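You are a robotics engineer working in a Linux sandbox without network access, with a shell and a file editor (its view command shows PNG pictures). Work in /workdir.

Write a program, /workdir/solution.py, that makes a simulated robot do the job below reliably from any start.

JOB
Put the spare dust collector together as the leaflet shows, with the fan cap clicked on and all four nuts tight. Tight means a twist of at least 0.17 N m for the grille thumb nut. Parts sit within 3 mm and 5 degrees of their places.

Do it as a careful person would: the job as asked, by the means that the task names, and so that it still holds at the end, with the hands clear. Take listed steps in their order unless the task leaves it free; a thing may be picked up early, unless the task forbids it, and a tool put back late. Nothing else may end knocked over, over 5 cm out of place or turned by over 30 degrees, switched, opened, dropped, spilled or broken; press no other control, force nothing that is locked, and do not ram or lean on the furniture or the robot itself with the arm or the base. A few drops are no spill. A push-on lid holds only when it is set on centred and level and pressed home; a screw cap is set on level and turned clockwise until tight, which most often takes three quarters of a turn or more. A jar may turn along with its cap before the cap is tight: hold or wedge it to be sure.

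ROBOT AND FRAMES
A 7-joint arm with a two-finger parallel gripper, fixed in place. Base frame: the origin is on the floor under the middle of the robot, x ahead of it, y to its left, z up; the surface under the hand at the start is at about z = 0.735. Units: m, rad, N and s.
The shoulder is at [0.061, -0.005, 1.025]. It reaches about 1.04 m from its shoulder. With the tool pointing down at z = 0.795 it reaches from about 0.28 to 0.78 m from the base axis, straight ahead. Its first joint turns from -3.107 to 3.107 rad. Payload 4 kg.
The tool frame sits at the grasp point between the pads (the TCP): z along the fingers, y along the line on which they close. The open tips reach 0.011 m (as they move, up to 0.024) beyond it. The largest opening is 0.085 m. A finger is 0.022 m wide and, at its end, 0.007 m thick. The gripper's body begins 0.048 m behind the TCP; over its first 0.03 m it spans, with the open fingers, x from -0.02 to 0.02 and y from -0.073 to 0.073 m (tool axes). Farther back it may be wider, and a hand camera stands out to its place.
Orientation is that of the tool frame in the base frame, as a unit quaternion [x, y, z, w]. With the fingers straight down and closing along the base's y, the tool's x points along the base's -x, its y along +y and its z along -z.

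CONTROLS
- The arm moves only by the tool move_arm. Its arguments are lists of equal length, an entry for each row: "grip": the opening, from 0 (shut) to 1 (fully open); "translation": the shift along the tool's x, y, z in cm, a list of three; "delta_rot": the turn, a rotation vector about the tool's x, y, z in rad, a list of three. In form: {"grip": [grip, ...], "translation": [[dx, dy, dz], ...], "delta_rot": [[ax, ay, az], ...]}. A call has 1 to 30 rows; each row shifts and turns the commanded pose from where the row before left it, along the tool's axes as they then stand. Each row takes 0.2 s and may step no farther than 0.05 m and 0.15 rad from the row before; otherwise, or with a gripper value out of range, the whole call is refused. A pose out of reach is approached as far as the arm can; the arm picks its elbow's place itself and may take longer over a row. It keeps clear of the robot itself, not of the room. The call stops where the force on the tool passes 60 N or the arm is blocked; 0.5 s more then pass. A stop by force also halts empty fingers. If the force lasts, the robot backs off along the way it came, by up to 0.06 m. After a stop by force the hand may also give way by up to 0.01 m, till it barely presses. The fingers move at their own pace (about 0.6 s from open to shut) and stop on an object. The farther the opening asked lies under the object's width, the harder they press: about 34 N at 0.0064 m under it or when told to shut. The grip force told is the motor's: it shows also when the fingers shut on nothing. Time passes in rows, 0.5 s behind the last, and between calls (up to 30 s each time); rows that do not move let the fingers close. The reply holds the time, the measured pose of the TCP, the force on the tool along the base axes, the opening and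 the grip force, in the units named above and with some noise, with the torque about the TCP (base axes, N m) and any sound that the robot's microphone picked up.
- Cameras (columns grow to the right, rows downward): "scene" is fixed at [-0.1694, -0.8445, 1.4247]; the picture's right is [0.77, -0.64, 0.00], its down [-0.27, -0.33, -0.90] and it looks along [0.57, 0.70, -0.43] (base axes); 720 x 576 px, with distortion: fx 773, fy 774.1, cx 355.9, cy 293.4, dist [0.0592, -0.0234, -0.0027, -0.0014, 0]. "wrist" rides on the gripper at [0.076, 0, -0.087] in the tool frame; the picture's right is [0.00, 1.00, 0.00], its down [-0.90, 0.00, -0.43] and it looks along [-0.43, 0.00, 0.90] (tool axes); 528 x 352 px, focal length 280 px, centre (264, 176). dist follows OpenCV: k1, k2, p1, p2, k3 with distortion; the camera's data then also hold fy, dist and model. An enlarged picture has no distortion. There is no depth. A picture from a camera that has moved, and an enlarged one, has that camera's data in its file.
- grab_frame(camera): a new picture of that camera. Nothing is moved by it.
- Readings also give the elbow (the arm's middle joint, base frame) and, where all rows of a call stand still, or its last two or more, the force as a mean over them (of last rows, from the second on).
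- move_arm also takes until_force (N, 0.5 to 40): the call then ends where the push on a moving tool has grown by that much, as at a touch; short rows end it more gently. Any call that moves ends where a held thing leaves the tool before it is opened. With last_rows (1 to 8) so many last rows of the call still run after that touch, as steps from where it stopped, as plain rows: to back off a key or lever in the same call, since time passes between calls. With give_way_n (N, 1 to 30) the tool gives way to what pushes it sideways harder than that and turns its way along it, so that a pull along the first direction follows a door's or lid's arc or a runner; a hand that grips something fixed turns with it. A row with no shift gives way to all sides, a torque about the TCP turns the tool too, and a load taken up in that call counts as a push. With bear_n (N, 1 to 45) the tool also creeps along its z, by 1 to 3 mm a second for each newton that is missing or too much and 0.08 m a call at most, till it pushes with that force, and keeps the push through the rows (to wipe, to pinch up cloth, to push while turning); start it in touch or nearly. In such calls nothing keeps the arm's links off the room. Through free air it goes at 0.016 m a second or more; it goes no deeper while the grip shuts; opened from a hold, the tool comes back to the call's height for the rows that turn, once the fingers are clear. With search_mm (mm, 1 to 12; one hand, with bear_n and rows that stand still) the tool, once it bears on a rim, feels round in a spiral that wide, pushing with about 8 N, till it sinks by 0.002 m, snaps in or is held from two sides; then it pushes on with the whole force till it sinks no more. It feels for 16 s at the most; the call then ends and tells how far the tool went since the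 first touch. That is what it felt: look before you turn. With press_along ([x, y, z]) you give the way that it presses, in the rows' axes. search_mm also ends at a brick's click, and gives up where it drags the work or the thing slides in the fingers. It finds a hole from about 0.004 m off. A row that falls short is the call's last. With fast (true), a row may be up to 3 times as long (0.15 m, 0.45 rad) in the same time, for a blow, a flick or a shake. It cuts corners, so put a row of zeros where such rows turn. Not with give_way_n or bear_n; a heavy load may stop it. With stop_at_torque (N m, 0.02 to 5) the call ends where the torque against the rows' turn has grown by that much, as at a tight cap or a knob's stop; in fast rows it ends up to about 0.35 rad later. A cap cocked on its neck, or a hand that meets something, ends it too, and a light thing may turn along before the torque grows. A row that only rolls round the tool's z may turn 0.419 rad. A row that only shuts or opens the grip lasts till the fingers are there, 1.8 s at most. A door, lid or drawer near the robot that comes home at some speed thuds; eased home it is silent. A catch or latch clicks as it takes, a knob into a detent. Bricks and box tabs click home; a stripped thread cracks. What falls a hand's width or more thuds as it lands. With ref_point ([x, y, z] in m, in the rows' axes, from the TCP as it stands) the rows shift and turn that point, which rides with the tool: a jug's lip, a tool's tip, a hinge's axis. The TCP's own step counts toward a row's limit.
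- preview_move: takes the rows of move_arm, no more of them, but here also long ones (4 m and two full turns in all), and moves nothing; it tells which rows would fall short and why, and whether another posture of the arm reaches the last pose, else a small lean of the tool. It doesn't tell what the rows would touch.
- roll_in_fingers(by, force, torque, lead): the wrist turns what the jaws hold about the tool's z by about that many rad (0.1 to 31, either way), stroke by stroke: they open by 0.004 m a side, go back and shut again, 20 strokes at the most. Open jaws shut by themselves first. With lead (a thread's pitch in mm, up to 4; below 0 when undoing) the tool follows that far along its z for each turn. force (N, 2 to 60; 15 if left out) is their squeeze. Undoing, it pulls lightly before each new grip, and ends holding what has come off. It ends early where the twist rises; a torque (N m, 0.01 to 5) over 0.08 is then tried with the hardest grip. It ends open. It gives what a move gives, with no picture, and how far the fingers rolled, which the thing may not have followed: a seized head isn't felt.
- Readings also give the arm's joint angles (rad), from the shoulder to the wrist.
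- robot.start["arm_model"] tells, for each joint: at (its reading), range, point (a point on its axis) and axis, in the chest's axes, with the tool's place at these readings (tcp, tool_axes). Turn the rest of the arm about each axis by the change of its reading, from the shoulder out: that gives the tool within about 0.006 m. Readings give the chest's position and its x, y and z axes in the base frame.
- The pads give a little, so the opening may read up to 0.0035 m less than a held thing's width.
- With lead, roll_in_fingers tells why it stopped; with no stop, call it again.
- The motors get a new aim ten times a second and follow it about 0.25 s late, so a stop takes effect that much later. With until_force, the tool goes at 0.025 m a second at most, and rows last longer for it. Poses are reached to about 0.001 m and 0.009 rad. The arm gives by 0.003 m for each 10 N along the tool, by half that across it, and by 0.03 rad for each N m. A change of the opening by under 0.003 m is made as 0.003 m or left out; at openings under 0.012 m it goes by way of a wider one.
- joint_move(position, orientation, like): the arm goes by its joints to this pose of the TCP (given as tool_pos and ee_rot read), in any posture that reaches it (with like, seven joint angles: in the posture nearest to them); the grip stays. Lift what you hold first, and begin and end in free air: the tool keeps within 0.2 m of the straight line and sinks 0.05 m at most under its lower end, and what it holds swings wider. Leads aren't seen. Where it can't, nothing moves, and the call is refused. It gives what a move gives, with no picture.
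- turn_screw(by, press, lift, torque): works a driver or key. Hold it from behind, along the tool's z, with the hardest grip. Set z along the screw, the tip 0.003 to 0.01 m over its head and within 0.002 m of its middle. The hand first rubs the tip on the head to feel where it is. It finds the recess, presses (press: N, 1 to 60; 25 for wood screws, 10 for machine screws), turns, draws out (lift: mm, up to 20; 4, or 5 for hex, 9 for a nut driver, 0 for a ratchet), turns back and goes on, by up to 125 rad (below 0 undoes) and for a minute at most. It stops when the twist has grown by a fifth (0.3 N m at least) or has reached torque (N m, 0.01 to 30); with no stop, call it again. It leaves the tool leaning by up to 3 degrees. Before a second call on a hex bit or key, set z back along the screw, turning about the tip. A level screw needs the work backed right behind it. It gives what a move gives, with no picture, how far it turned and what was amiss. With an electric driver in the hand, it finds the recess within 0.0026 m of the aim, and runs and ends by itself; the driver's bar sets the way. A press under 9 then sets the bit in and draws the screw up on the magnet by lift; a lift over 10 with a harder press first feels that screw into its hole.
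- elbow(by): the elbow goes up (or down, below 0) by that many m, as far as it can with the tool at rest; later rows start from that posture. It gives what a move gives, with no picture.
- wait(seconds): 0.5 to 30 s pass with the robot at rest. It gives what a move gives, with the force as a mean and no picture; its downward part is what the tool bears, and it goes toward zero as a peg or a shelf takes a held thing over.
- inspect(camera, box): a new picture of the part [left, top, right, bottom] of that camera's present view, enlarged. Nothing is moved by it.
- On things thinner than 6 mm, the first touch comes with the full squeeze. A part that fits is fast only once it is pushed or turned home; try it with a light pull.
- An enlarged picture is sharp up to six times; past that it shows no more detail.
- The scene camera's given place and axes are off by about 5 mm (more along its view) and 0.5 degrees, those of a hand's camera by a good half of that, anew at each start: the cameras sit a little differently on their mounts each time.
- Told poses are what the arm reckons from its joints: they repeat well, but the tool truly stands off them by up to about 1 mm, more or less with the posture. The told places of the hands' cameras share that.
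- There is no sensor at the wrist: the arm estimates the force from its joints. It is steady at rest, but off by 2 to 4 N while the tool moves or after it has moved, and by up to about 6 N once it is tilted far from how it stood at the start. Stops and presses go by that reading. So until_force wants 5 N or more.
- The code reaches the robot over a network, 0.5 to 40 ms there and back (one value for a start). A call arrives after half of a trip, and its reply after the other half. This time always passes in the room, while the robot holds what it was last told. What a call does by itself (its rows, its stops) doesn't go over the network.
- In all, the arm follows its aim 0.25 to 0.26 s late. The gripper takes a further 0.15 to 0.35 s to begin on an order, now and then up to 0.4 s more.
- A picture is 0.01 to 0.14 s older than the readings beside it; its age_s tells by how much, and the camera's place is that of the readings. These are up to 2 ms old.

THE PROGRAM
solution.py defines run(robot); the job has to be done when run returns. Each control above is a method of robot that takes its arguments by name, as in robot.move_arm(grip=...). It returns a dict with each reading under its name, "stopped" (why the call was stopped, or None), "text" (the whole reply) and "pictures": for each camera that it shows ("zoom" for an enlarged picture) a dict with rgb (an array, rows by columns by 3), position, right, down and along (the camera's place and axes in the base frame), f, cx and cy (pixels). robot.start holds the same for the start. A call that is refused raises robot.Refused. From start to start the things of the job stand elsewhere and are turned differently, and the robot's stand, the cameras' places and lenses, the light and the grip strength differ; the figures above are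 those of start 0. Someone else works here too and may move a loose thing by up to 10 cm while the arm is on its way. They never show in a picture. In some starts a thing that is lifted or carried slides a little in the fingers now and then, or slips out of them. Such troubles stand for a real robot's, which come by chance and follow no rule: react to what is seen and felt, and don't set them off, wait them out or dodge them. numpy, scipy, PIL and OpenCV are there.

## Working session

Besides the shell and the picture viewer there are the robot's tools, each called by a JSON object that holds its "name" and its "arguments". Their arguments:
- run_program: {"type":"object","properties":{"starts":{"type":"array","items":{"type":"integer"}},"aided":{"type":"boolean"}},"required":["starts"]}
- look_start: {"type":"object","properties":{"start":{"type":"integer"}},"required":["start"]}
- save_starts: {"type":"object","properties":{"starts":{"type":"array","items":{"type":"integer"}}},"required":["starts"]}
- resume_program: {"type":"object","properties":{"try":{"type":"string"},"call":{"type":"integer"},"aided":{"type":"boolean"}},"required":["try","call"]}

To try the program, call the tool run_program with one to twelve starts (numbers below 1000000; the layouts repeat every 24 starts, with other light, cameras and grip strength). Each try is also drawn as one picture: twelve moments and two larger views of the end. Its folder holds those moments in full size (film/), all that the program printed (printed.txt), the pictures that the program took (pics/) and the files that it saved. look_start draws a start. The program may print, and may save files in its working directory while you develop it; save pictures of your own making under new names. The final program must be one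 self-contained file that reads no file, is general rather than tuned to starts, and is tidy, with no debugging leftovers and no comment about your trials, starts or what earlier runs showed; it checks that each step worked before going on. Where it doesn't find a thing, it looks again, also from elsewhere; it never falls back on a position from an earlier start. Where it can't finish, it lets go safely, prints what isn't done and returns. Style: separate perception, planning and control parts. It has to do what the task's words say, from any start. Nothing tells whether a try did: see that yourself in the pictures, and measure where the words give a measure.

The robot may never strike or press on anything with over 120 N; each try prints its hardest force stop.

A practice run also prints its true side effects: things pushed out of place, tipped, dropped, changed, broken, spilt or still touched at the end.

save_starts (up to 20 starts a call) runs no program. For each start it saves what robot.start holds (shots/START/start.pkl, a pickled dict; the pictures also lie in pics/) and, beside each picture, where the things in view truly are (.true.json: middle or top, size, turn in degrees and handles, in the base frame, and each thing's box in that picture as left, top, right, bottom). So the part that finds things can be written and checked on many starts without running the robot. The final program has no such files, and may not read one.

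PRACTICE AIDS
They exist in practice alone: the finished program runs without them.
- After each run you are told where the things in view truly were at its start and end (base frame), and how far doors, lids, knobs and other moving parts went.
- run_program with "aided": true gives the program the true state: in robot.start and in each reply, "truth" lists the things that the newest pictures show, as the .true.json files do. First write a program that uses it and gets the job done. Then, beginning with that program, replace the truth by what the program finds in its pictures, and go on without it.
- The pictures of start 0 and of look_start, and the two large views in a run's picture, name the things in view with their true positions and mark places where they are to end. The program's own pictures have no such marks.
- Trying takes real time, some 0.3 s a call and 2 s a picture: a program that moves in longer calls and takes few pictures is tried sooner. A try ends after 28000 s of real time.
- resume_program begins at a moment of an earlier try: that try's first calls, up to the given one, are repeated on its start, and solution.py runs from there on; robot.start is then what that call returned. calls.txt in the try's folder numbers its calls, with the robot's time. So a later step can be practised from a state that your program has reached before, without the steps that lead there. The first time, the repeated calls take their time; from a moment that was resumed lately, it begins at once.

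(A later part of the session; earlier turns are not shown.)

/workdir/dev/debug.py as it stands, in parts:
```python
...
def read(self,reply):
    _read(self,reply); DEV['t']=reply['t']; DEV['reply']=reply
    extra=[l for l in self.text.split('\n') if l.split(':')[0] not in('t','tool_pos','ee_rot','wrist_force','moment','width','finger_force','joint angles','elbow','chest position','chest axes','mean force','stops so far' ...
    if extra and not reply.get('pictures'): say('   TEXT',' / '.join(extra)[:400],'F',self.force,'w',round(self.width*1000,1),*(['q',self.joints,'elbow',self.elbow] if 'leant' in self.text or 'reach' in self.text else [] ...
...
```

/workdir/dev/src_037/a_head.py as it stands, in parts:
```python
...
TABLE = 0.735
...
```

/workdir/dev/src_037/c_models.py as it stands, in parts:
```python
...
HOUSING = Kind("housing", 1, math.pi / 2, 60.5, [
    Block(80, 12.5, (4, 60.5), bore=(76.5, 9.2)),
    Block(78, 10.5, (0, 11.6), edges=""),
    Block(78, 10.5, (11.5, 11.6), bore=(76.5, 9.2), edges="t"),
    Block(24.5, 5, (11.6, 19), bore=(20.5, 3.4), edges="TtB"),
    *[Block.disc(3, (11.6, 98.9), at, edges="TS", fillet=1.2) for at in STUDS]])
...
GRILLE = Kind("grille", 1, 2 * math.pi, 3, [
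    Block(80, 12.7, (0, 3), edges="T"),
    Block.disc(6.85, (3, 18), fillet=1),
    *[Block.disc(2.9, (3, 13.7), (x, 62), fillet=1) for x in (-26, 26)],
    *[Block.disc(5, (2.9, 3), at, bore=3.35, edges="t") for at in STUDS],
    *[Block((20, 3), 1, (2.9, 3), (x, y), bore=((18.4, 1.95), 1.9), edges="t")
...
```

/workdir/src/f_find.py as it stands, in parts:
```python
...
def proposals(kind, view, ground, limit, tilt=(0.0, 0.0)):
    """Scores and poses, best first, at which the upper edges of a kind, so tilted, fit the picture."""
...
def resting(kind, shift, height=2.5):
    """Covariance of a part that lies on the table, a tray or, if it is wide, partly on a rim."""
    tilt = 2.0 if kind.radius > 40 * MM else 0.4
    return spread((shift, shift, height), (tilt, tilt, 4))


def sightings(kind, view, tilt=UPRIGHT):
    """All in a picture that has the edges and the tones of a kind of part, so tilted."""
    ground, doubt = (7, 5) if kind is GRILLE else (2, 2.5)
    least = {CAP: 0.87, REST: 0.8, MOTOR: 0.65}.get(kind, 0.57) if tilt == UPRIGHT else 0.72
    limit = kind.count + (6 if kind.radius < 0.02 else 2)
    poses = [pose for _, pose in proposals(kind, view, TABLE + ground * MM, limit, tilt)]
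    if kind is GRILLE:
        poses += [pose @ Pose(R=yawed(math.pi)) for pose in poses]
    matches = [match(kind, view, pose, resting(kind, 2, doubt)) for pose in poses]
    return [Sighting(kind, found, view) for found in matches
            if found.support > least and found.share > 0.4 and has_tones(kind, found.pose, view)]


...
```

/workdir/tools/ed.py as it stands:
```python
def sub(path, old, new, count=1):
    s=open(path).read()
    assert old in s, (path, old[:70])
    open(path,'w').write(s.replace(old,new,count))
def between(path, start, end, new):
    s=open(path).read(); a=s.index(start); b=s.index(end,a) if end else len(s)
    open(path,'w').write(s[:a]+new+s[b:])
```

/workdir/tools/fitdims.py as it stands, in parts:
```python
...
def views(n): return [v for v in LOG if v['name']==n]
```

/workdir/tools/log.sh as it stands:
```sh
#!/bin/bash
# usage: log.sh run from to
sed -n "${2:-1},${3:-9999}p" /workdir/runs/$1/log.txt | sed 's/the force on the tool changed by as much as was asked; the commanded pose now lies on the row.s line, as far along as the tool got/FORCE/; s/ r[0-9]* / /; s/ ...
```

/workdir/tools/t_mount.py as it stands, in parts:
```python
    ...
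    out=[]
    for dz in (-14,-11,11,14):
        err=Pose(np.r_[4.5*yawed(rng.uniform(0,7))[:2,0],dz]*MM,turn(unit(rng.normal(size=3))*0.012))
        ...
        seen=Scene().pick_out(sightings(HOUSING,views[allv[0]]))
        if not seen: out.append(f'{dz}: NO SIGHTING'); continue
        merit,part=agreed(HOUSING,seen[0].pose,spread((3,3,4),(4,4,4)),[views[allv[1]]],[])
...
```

```bash
cd /workdir; export OMP_NUM_THREADS=1 OPENBLAS_NUM_THREADS=1; python3 - <<'E'
exec(open('tools/ed.py').read())
sub('src/f_find.py','''    ground, doubt = (7, 5) if kind is GRILLE else (2, 2.5)
''','''    ground, *doubts = {HOUSING: (0, 4, 8), GRILLE: (7, 2, 5)}.get(kind, (2, 2, 2.5))
''')
sub('src/f_find.py','resting(kind, 2, doubt)','resting(kind, *doubts)')
sub('tools/t_mount.py','(-14,-11,11,14)','(-14,-11,0,11,14)')
sub('tools/t_mount.py',"f'{dz}: NO SIGHTING'","f'{dz}: NONE '+str([round(float(s),2) for s,p in proposals(HOUSING,views[allv[0]],TABLE,3)])")
E
(python3 tools/t_mount.py 0 5 > /tmp/a.txt & python3 tools/t_mount.py 1 5 > /tmp/b.txt; wait); cat /tmp/a.txt /tmp/b.txt
```

```text
106 -14: 1.23 0.92 n4 e0.8 | -11: 1.23 0.92 n4 e0.5 | 0: 1.23 0.92 n4 e0.7 | 11: 1.23 0.92 n4 e1.3 | 14: NONE [0.45, 0.33]
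349 -14: 1.19 0.90 n4 e0.3 | -11: 1.19 0.90 n4 e0.6 | 0: 1.19 0.90 n4 e0.2 | 11: 1.19 0.90 n4 e0.2 | 14: 1.19 0.90 n4 e0.3
352 -14: NONE [0.35] | -11: NONE [0.34] | 0: NONE [0.34] | 11: NONE [0.35, 0.33] | 14: NONE [0.34]
390 -14: 1.23 0.90 n4 e1.4 | -11: 1.23 0.90 n4 e0.4 | 0: 1.23 0.90 n4 e0.1 | 11: 1.23 0.89 n4 e1.8 | 14: 1.23 0.90 n4 e1.1
393 -14: 1.14 0.93 n8 e0.3 | -11: 1.13 0.93 n8 e0.2 | 0: 1.13 0.93 n8 e0.4 | 11: 1.13 0.93 n8 e0.3 | 14: 1.13 0.93 n8 e0.2
202 -14: 1.22 0.93 n4 e1.5 | -11: 1.22 0.93 n4 e1.5 | 0: 1.22 0.93 n4 e0.9 | 11: 1.22 0.93 n4 e1.6 | 14: 1.22 0.93 n4 e1.0
348 -14: 1.01 0.92 n4 e0.1 | -11: 1.01 0.92 n4 e0.1 | 0: 1.01 0.92 n4 e0.9 | 11: 1.01 0.92 n4 e0.1 | 14: 1.01 0.92 n4 e0.3
350 -14: 1.21 0.91 n4 e0.4 | -11: 1.21 0.91 n4 e1.0 | 0: 1.22 0.91 n4 e0.7 | 11: 1.22 0.91 n4 e1.0 | 14: 1.22 0.91 n4 e0.6
388 -14: NONE [] | -11: NONE [] | 0: NONE [] | 11: NONE [] | 14: NONE [0.36]
391 -14: 1.13 0.91 n4 e0.2 | -11: 1.13 0.91 n4 e0.9 | 0: 1.13 0.91 n4 e0.6 | 11: 1.13 0.91 n4 e1.0 | 14: 1.13 0.91 n4 e1.1
394 -14: 1.21 0.93 n4 e0.6 | -11: 1.21 0.93 n4 e0.8 | 0: 1.20 0.93 n4 e1.3 | 11: 1.20 0.93 n4 e0.1 | 14: 1.20 0.93 n4 e1.3
```

```bash
cd /workdir; for p in "grille does not lie" "beside the filter frame" "frame is not between"; do for r in $(grep -l "install SETBACK.*$p" runs/038_*/log.txt); do echo == $r; grep -m1 -B9 -A5 "install SETBACK.*$p" $r | grep -v "elbow\|put_back" | sed 's/the force on the tool changed by as much as was asked; the commanded pose now lies on the row.s line, as far along as the tool got/FORCE/; s/ r[0-9]* / /; s/  */ /g' | cut -c1-190; done; done
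```

```text
== runs/038_start393/log.txt
#414 t698 match v414 filter frame: sup 0.90 share 0.20 d [ 0.35 0.09 -0.53] [-0.08 0.26 -0.12] surprise 2.0 [669.4 -6.4 60.9 y137.9 t0.2]
#417 t704 lower left 2.7 F [-1.5 0.1 3.1] lateral [0.31 0.49]
#418 t704 lower left 2.7 F [-1.49 0.06 3.09] lateral [0.31 0.49]
#419 t714 TEXT the tool went since the first touch: [-0.0033, 0.0017, -0.0014] / stopped in row 3: it sank and bears again, or is held from two sides; the commanded pose is now the measured 
#419 t714 feel_for left 1.3
#421 t717 let_go lean 1
#422 t717 match v422 grille: sup 0.98 share 0.84 d [-2.63 1.27 0.11] [-0.01 0.08 0.09] surprise 4.0 [666.7 -5.1 84.3 y138.1 t0.0]
#424 t718 match v424 filter frame: sup 0.00 share 0.00 d [0. 0. 0.] [0. 0. 0.] surprise -1.0 [669.4 -6.4 61.2 y138.0 t0.1]
#425 t718 match v425 grille: sup 0.97 share 0.94 d [-2.48 0.93 0.13] [-0.11 0.09 0.05] surprise 3.7 [666.8 -5.5 84.3 y138.0 t0.1]
#425 t718 install SETBACK the grille does not lie in its seat
#434 t734 seek_assembly 
#447 t775 examine 0.91 grille mid [666.19 -5.05 92.68] y138 t0 TRUE [667. -5. 93.] foot 84 yaw 138.0 tilt 0
#447 t775 trace True 1 grille near [669.3 -6.41 828.16] 
== runs/038_start352/log.txt
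#259 t441 match v259 housing: sup 0.86 share 0.62 d [-0.2 -0. 0.83] [-0.18 -0.02 -0.03] surprise 1.5 [550.1 260.9 0.4 y-37.8 t0.2]
#262 t448 lower left -1.9 F [-1.6 0. 0.5] lateral [ 1.25 -0.05]
#264 t451 let_go lean 4
#265 t451 match v265 spacer sleeve: sup 0.98 share 0.80 d [ 0.76 -0.64 0.19] [ 0. 0.14 -0.02] surprise 1.3 [561.6 174.8 11.8 y22.4 t0.3]
#265 t451 install DONE spacer sleeve [561.5 174.9 11.5 y-37.6 t0.1] TRUE [562. 175. 36.] foot 11 yaw 29.0 tilt 0
#267 t458 match v267 filter frame: sup 0.68 share 0.42 d [0.8 0.56 3.49] [0.09 0.19 0.13] surprise 1.4 [626.7 636.4 6.8 y90.5 t0.2]
#269 t461 TEXT stopped in row 10: FORCE F [-1. -1. -1.6] w 17.3
#269 t461 take SETBACK the fingers met something beside the filter frame
#269 t461 fetch SETBACK the fingers met something beside the filter frame
#269 t461 install SETBACK the fingers met something beside the filter frame
#284 t500 examine 0.95 filter frame mid [627.1 636.65 15.86] y1 t0 TRUE [627. 637. 15.] foot 4 yaw 0.0 tilt 0
#284 t500 trace True 0 filter frame near [626.65 636.36 753.23] 
#311 t543 find_parts sing[550.0 261.1 0.1 y-37.8 t0.1] heel[549.3 261.9 31.6 y-37.6 t0.0] otor[549.7 261.3 11.6 y-37.7 t0.1] cap[549.8 261.3 48.6 y-37.7 t0.1] eeve[636.1 271.5 11.3 y-37.8 t0
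== runs/038_start388/log.txt
#207 t321 install SETBACK the filter frame is not where it was
#222 t361 examine 0.95 filter frame mid [579.86 627.82 15.76] y-178 t0 TRUE [580. 628. 15.] foot 4 yaw -178.0 tilt 0
#222 t361 trace True 0 filter frame near [614.82 628.51 750.79] 
#248 t403 find_parts sing[624.9 225.2 0.2 y-15.8 t0.1] heel[625.5 224.7 31.9 y-15.7 t0.2] otor[625.2 224.8 11.7 y-15.8 t0.1] eeve[550.1 183.2 11.7 y-15.9 t0.1] eeve[667.1 150.5 11.5 y-15.7 t
#250 t415 match v250 filter frame: sup 0.87 share 0.63 d [ 0.39 -0.05 0.48] [-0.18 0.06 -0.02] surprise 0.2 [580.2 627.7 4.7 y-178.5 t0.2]
#253 t420 match v253 filter frame: sup 0.16 share 0.55 d [ 2.29 -5.01 -0.25] [0.27 0.18 0.83] surprise 16.4 [582.5 622.8 4.5 y-177.7 t0.3]
#253 t420 take SETBACK the filter frame is not between the fingers
#253 t420 fetch SETBACK the filter frame is not between the fingers
#253 t420 install SETBACK the filter frame is not between the fingers
#268 t458 examine 0.96 filter frame mid [583.99 571.71 15.31] y3 t0 TRUE [585. 572. 15.] foot 4 yaw -177.0 tilt 0
#268 t458 trace True 0 filter frame near [580.25 627.77 751.23] 
#294 t501 find_parts sing[624.9 225.2 0.2 y-15.8 t0.1] heel[625.5 224.7 31.9 y-15.7 t0.2] otor[625.2 224.8 11.7 y-15.8 t0.1] eeve[550.1 183.2 11.7 y-15.9 t0.1] eeve[667.1 150.5 11.5 y-15.7 t
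#296 t510 match v296 filter frame: sup 0.88 share 0.74 d [0.56 0.05 0.79] [-0.02 0.08 -0.03] surprise 0.4 [584.5 571.8 4.6 y2.5 t0.2]
== runs/038_start394/log.txt
#291 t441 match v291 housing: sup 0.89 share 0.60 d [0.14 0.36 0.25] [-0.07 0.12 0.02] surprise 0.7 [588.5 104.0 0.0 y-41.6 t0.1]
#294 t448 lower left -1.1 F [ 1.6 0.6 -2.1] lateral [ 0.65 -0.07]
#296 t452 let_go lean 2
#297 t452 match v297 spacer sleeve: sup 0.98 share 0.81 d [ 0.88 -0.04 0.03] [0.04 0.11 0. ] surprise 1.1 [594.5 18.0 11.5 y48.4 t0.1]
#297 t452 install DONE spacer sleeve [594.4 17.9 11.3 y-41.6 t0.1] TRUE [594. 18. 36.] foot 11 yaw -147.0 tilt 0
#299 t459 match v299 filter frame: sup 0.90 share 0.52 d [-0.28 2.74 3.19] [ 0.27 -0.16 0.13] surprise 1.6 [738.0 500.1 5.3 y88.1 t0.1]
#302 t463 match v302 filter frame: sup 0.13 share 0.55 d [4.61 2.95 1.49] [ 2.31 -4.1 1.23] surprise 26.3 [743.4 503.6 6.8 y89.3 t4.9]
#302 t463 take SETBACK the filter frame is not between the fingers
#302 t463 fetch SETBACK the filter frame is not between the fingers
#302 t463 install SETBACK the filter frame is not between the fingers
#317 t501 examine 0.95 filter frame mid [691.43 457.84 16.27] y-91 t0 TRUE [692. 458. 15.] foot 4 yaw -91.0 tilt 0
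#317 t501 trace True 0 filter frame near [737.94 500.13 751.75] 
#343 t546 find_parts sing[588.6 104.1 -0.1 y-41.6 t0.1] heel[589.8 104.1 31.1 y-41.4 t0.0] otor[589.3 103.9 11.6 y-41.7 t0.0] eeve[675.3 109.7 11.0 y-41.4 t0.1] cap[589.3 103.9 48.6 y-41.7 t
#345 t555 match v345 filter frame: sup 0.90 share 0.75 d [ 0.18 -0.91 -1.38] [-0.07 -0.05 -0.04] surprise 0.6 [691.6 456.9 3.4 y-91.4 t0.0]
```

```bash
cd /workdir; tools/log.sh 038_start349 1 999 170 | grep -v "match\|elbow\|put_back\|TEXT\|lower\|let_go" | tail -42; grep -h "feel_for" runs/03[78]_*/log.txt | wc -l
```

```text
#556 t933 examine 0.97 wrist rest mid [354.14 439.38 15.2] y28 t91 TRUE [354. 439. 15.] foot 0 yaw -152.0 tilt 90
#556 t933 trace True 0 wrist rest near [352.1 454.8 764.73] 
#556 t933 fetch True
#561 t943 take wrist rest from tilt 91 pitch -28 skew 0 at [0. 0.] cost 1.47 w 24.0 ff 18.3 in-hand offset [-0.21 -0.75 -0.] [0. 0. 0.15] q [0.87 1.16 0.02 0.9 -0.2 1.54 
#583 t977 examine 0.90 wrist rest mid [367.96 460. 15.37] y89 t91 TRUE [368. 460. 15.] foot 0 yaw -91.0 tilt 90
#583 t977 trace True 0 wrist rest near [351.93 454.47 763.78] 
#583 t977 fetch True
#587 t987 take wrist rest from tilt 91 pitch -28 skew 0 at [0. 0.] cost 1.47 w 24.0 ff 17.9 in-hand offset [0.07 -0.05 0.] [0. -0. 0.01] q [1.01 1.25 -0.26 0.72 0.41 1.66
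#610 t1025 examine 0.88 wrist rest mid [366.64 458.76 15.34] y91 t91 TRUE [366. 459. 15.] foot 0 yaw -89.0 tilt 90
#610 t1025 trace True 0 wrist rest near [351.81 454.31 763.91] 
#610 t1025 fetch True
#614 t1035 take wrist rest from tilt 92 pitch -28 skew 0 at [0. 0.] cost 1.47 w 24.0 ff 18.0 in-hand offset [0.56 0.11 0.] [0. -0. 0.01] q [1.06 1.22 -0.1 0.75 0.29 1.63 
#636 t1069 examine 0.95 wrist rest mid [367.16 455.1 15.59] y85 t90 TRUE [367. 455. 15.] foot 0 yaw -95.0 tilt 90
#636 t1069 trace True 0 wrist rest near [351.93 454.02 763.69] 
#636 t1069 fetch True
#640 t1078 take wrist rest from tilt 90 pitch -28 skew 0 at [0. 0.] cost 1.47 w 24.0 ff 18.6 in-hand offset [-0.04 0.24 0.] [0. -0. -0.03] q [0.99 1.24 -0.29 0.75 0.43 1.
#662 t1112 examine 0.95 wrist rest mid [364.28 465.83 15.35] y94 t89 TRUE [364. 466. 15.] foot 0 yaw -86.0 tilt 90
#662 t1112 trace True 0 wrist rest near [351.73 455.03 764.12] 
#662 t1112 fetch True
#666 t1122 take wrist rest from tilt 88 pitch -28 skew 0 at [0. 0.] cost 1.47 w 24.0 ff 18.3 in-hand offset [0.51 0.67 -0.] [0. -0. 0.04] q [1.04 1.22 -0.27 0.79 0.47 1.6
#668 t1123 fetch SETBACK the wrist rest has left the fingers
#668 t1123 install SETBACK the wrist rest has left the fingers
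#684 t1149 examine 0.91 wrist rest mid [365. 465.35 15.47] y92 t91 TRUE [365. 465. 15.] foot 0 yaw -88.0 tilt 90
#684 t1149 trace True 0 wrist rest near [365. 466.37 771.03] 
#688 t1159 take wrist rest from tilt 91 pitch -28 skew 0 at [0. 0.] cost 1.47 w 24.0 ff 17.8 in-hand offset [0.1 0.3 -0.] [0. -0. -0.01] q [1.08 1.23 -0.09 0.72 0.28 1.64
#710 t1193 examine 0.91 wrist rest mid [361.98 450.55 15.32] y74 t91 TRUE [362. 451. 15.] foot 0 yaw -105.0 tilt 90
#710 t1193 trace True 0 wrist rest near [351.54 454.45 764.32] 
#710 t1193 fetch True
#714 t1203 take wrist rest from tilt 91 pitch -28 skew 0 at [0. 0.] cost 1.47 w 24.0 ff 18.3 in-hand offset [1.12 0.51 0.] [0. -0. 0.34] q [0.98 1.25 -0.2 0.71 0.27 1.69 
#736 t1238 examine 0.88 wrist rest mid [373.78 457.79 15.34] y79 t91 TRUE [374. 458. 15.] foot 0 yaw -101.0 tilt 90
#736 t1238 trace True 0 wrist rest near [351.65 454.46 764.25] 
#736 t1238 fetch True
#740 t1247 take wrist rest from tilt 91 pitch -28 skew 0 at [0. 0.] cost 1.47 w 24.0 ff 17.6 in-hand offset [0.12 0.05 0.] [0. -0. 0.15] q [0.98 1.28 -0.24 0.63 0.33 1.73
#762 t1280 examine 0.93 wrist rest mid [360.7 505.15 15.53] y88 t91 TRUE [361. 505. 15.] foot 0 yaw -92.0 tilt 90
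#762 t1280 trace True 0 wrist rest near [348.64 503.87 763.9] 
#762 t1280 fetch True
#766 t1289 take wrist rest from tilt 91 pitch 30 skew 0 at [0. 0.] cost 0.79 w 24.0 ff 17.6 in-hand offset [0.5 0.5 0.] [0. 0. 0.26] q [0.47 0.91 -0.58 1.81 0.58 0.14 0.2
#788 t1320 examine 1.01 wrist rest mid [362.45 434.77 12.84] y-103 t1 TRUE [362. 435. 12.] foot 0 yaw -103.0 tilt 0
#788 t1320 trace True 0 wrist rest near [351.83 454.77 762.87] 
#788 t1320 fetch True
#794 t1329 take wrist rest from tilt 5 pitch 0 skew 0 at [0. 0.] cost 0.00 w 31.2 ff 17.9 in-hand offset [-0.08 0. -0.88] [-0. -0.41 0.] q [0.78 0.88 -0.22 1.5 0.12 0.81 
#805 t1343 install DONE wrist rest [647.2 189.6 87.8 y-1.0 t1.2] TRUE [647. 190. 99.] foot 87 yaw 179.0 tilt 0
16
```

```bash
cd /workdir; tools/log.sh 038_start349 1 999 200 | awk '/^#58[4-9] |^#59[0-9] |^#76[3-9] |^#77[0-9] /'; grep -h -A12 "take wrist rest from tilt [89]" runs/0[23]*/log.txt | grep "take wrist rest from tilt [89]\|let_go\|examine" | sed 's/^#[0-9]* t[0-9]* r[0-9]* //; s/ at \[.*//; s/mid \[[^]]*\]//; s/TRUE.*//; s/wrist rest//' | tr '\n' ' ' | sed 's/take /\n/g' | cut -c1-100; grep -c "take wrist rest from tilt [89]" runs/0[23]*/log.txt | grep -v ":0"
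```

```text
#586 t985 match v586 wrist rest: sup 0.99 share 1.00 d [0.1 0.99 0.5] [0.32 -1.15 0.05] surprise 3.8 [356.1 461.1 15.9 y89.6 t90.1]
#587 t987 take wrist rest from tilt 91 pitch -28 skew 0 at [0. 0.] cost 1.47 w 24.0 ff 17.9 in-hand offset [0.07 -0.05 0.] [0. -0. 0.01] q [1.01 1.25 -0.26 0.72 0.41 1.66 0.34]
#589 t988 match v589 wrist rest: sup 0.99 share 0.71 d [0.37 0.62 -0.04] [0.16 -0.98 0.29] surprise 2.5 [356.7 460.9 35.6 y89.6 t90.3]
#591 t992 match v591 wrist rest: sup 0.98 share 0.71 d [0.09 0.12 0.12] [-0.23 -0.77 -0.21] surprise 1.8 [344.9 458.3 50.1 y89.7 t40.4]
#593 t996 lower left 0.5 F [-2.2 1.7 3.5] lateral [0.05 -0.17]
#596 t1003 let_go lean 48
#765 t1288 match v765 wrist rest: sup 0.99 share 1.00 d [0.24 -0.19 0.42] [1.08 -0.05 0.03] surprise 2.4 [348.9 505.3 16.2 y89.5 t91.1]
#766 t1289 take wrist rest from tilt 91 pitch 30 skew 0 at [0. 0.] cost 0.79 w 24.0 ff 17.6 in-hand offset [0.5 0.5 0.] [0. 0. 0.26] q [0.47 0.91 -0.58 1.81 0.58 0.14 0.21]
#768 t1290 match v768 wrist rest: sup 1.00 share 0.66 d [0.38 0.06 0.58] [1.58 -0.92 -0.31] surprise 2.5 [350.2 505.4 35.9 y90.1 t90.2]
#770 t1294 match v770 wrist rest: sup 1.00 share 0.66 d [0.16 -0.35 -0.17] [-0.93 -0.14 -0.59] surprise 1.7 [345.2 457.7 49.5 y28.9 t40.6]
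#772 t1298 TEXT stopped in row 9: the held thing left the tool; the commanded pose is now the measured one F [-1.7 2.4 0.] w 21.5
#772 t1298 lower left -1.0 F [-1.7 2.4 0.] lateral [0.01 0.29]
#775 t1302 let_go lean 48

 from tilt 9 pitch 55 skew -15 let_go lean 56 
 from tilt 83 pitch 30 skew 0 let_go lean 48 examine 0.97   y28 t91  
 from tilt 91 pitch -28 skew 0 let_go lean 48 examine 0.90   y89 t91  
 from tilt 91 pitch -28 skew 0 let_go lean 48 examine 0.88   y91 t91  
 from tilt 92 pitch -28 skew 0 let_go lean 48 examine 0.95   y85 t90  
 from tilt 90 pitch -28 skew 0 let_go lean 49 examine 0.95   y94 t89  
 from tilt 88 pitch -28 skew 0 examine 0.91   y92 t91  
 from tilt 91 pitch -28 skew 0 let_go lean 47 examine 0.91   y74 t91  
 from tilt 91 pitch -28 skew 0 let_go lean 48 examine 0.88   y79 t91  
 from tilt 91 pitch -28 skew 0 let_go lean 48 examine 0.93   y88 t91  
 from tilt 91 pitch 30 skew 0 let_go lean 48 examine 1.01   y-103 t1  
runs/030_start212/log.txt:1
runs/038_start349/log.txt:10
```

```bash
cd /workdir && ls && wc -l src/* && cat tools/build.sh
```

```text
__pycache__
dev
pics
runs
shots
solution.py
src
start0
tools
view
   101 src/a_head.py
   183 src/b_shapes.py
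   173 src/c_models.py
   212 src/d_fit.py
    58 src/e_part.py
    62 src/explore_lib.py
   320 src/f_find.py
    92 src/g_reach.py
   377 src/h_plan.py
   130 src/k_arm.py
   186 src/l_observer.py
   212 src/m_hand.py
   330 src/p_job.py
  2436 total
#!/bin/bash
# usage: build.sh [extra dev file]
cd /workdir; cat src/[a-y]_*.py "$@" > solution.py; python3 -m py_compile solution.py && wc -l solution.py
```

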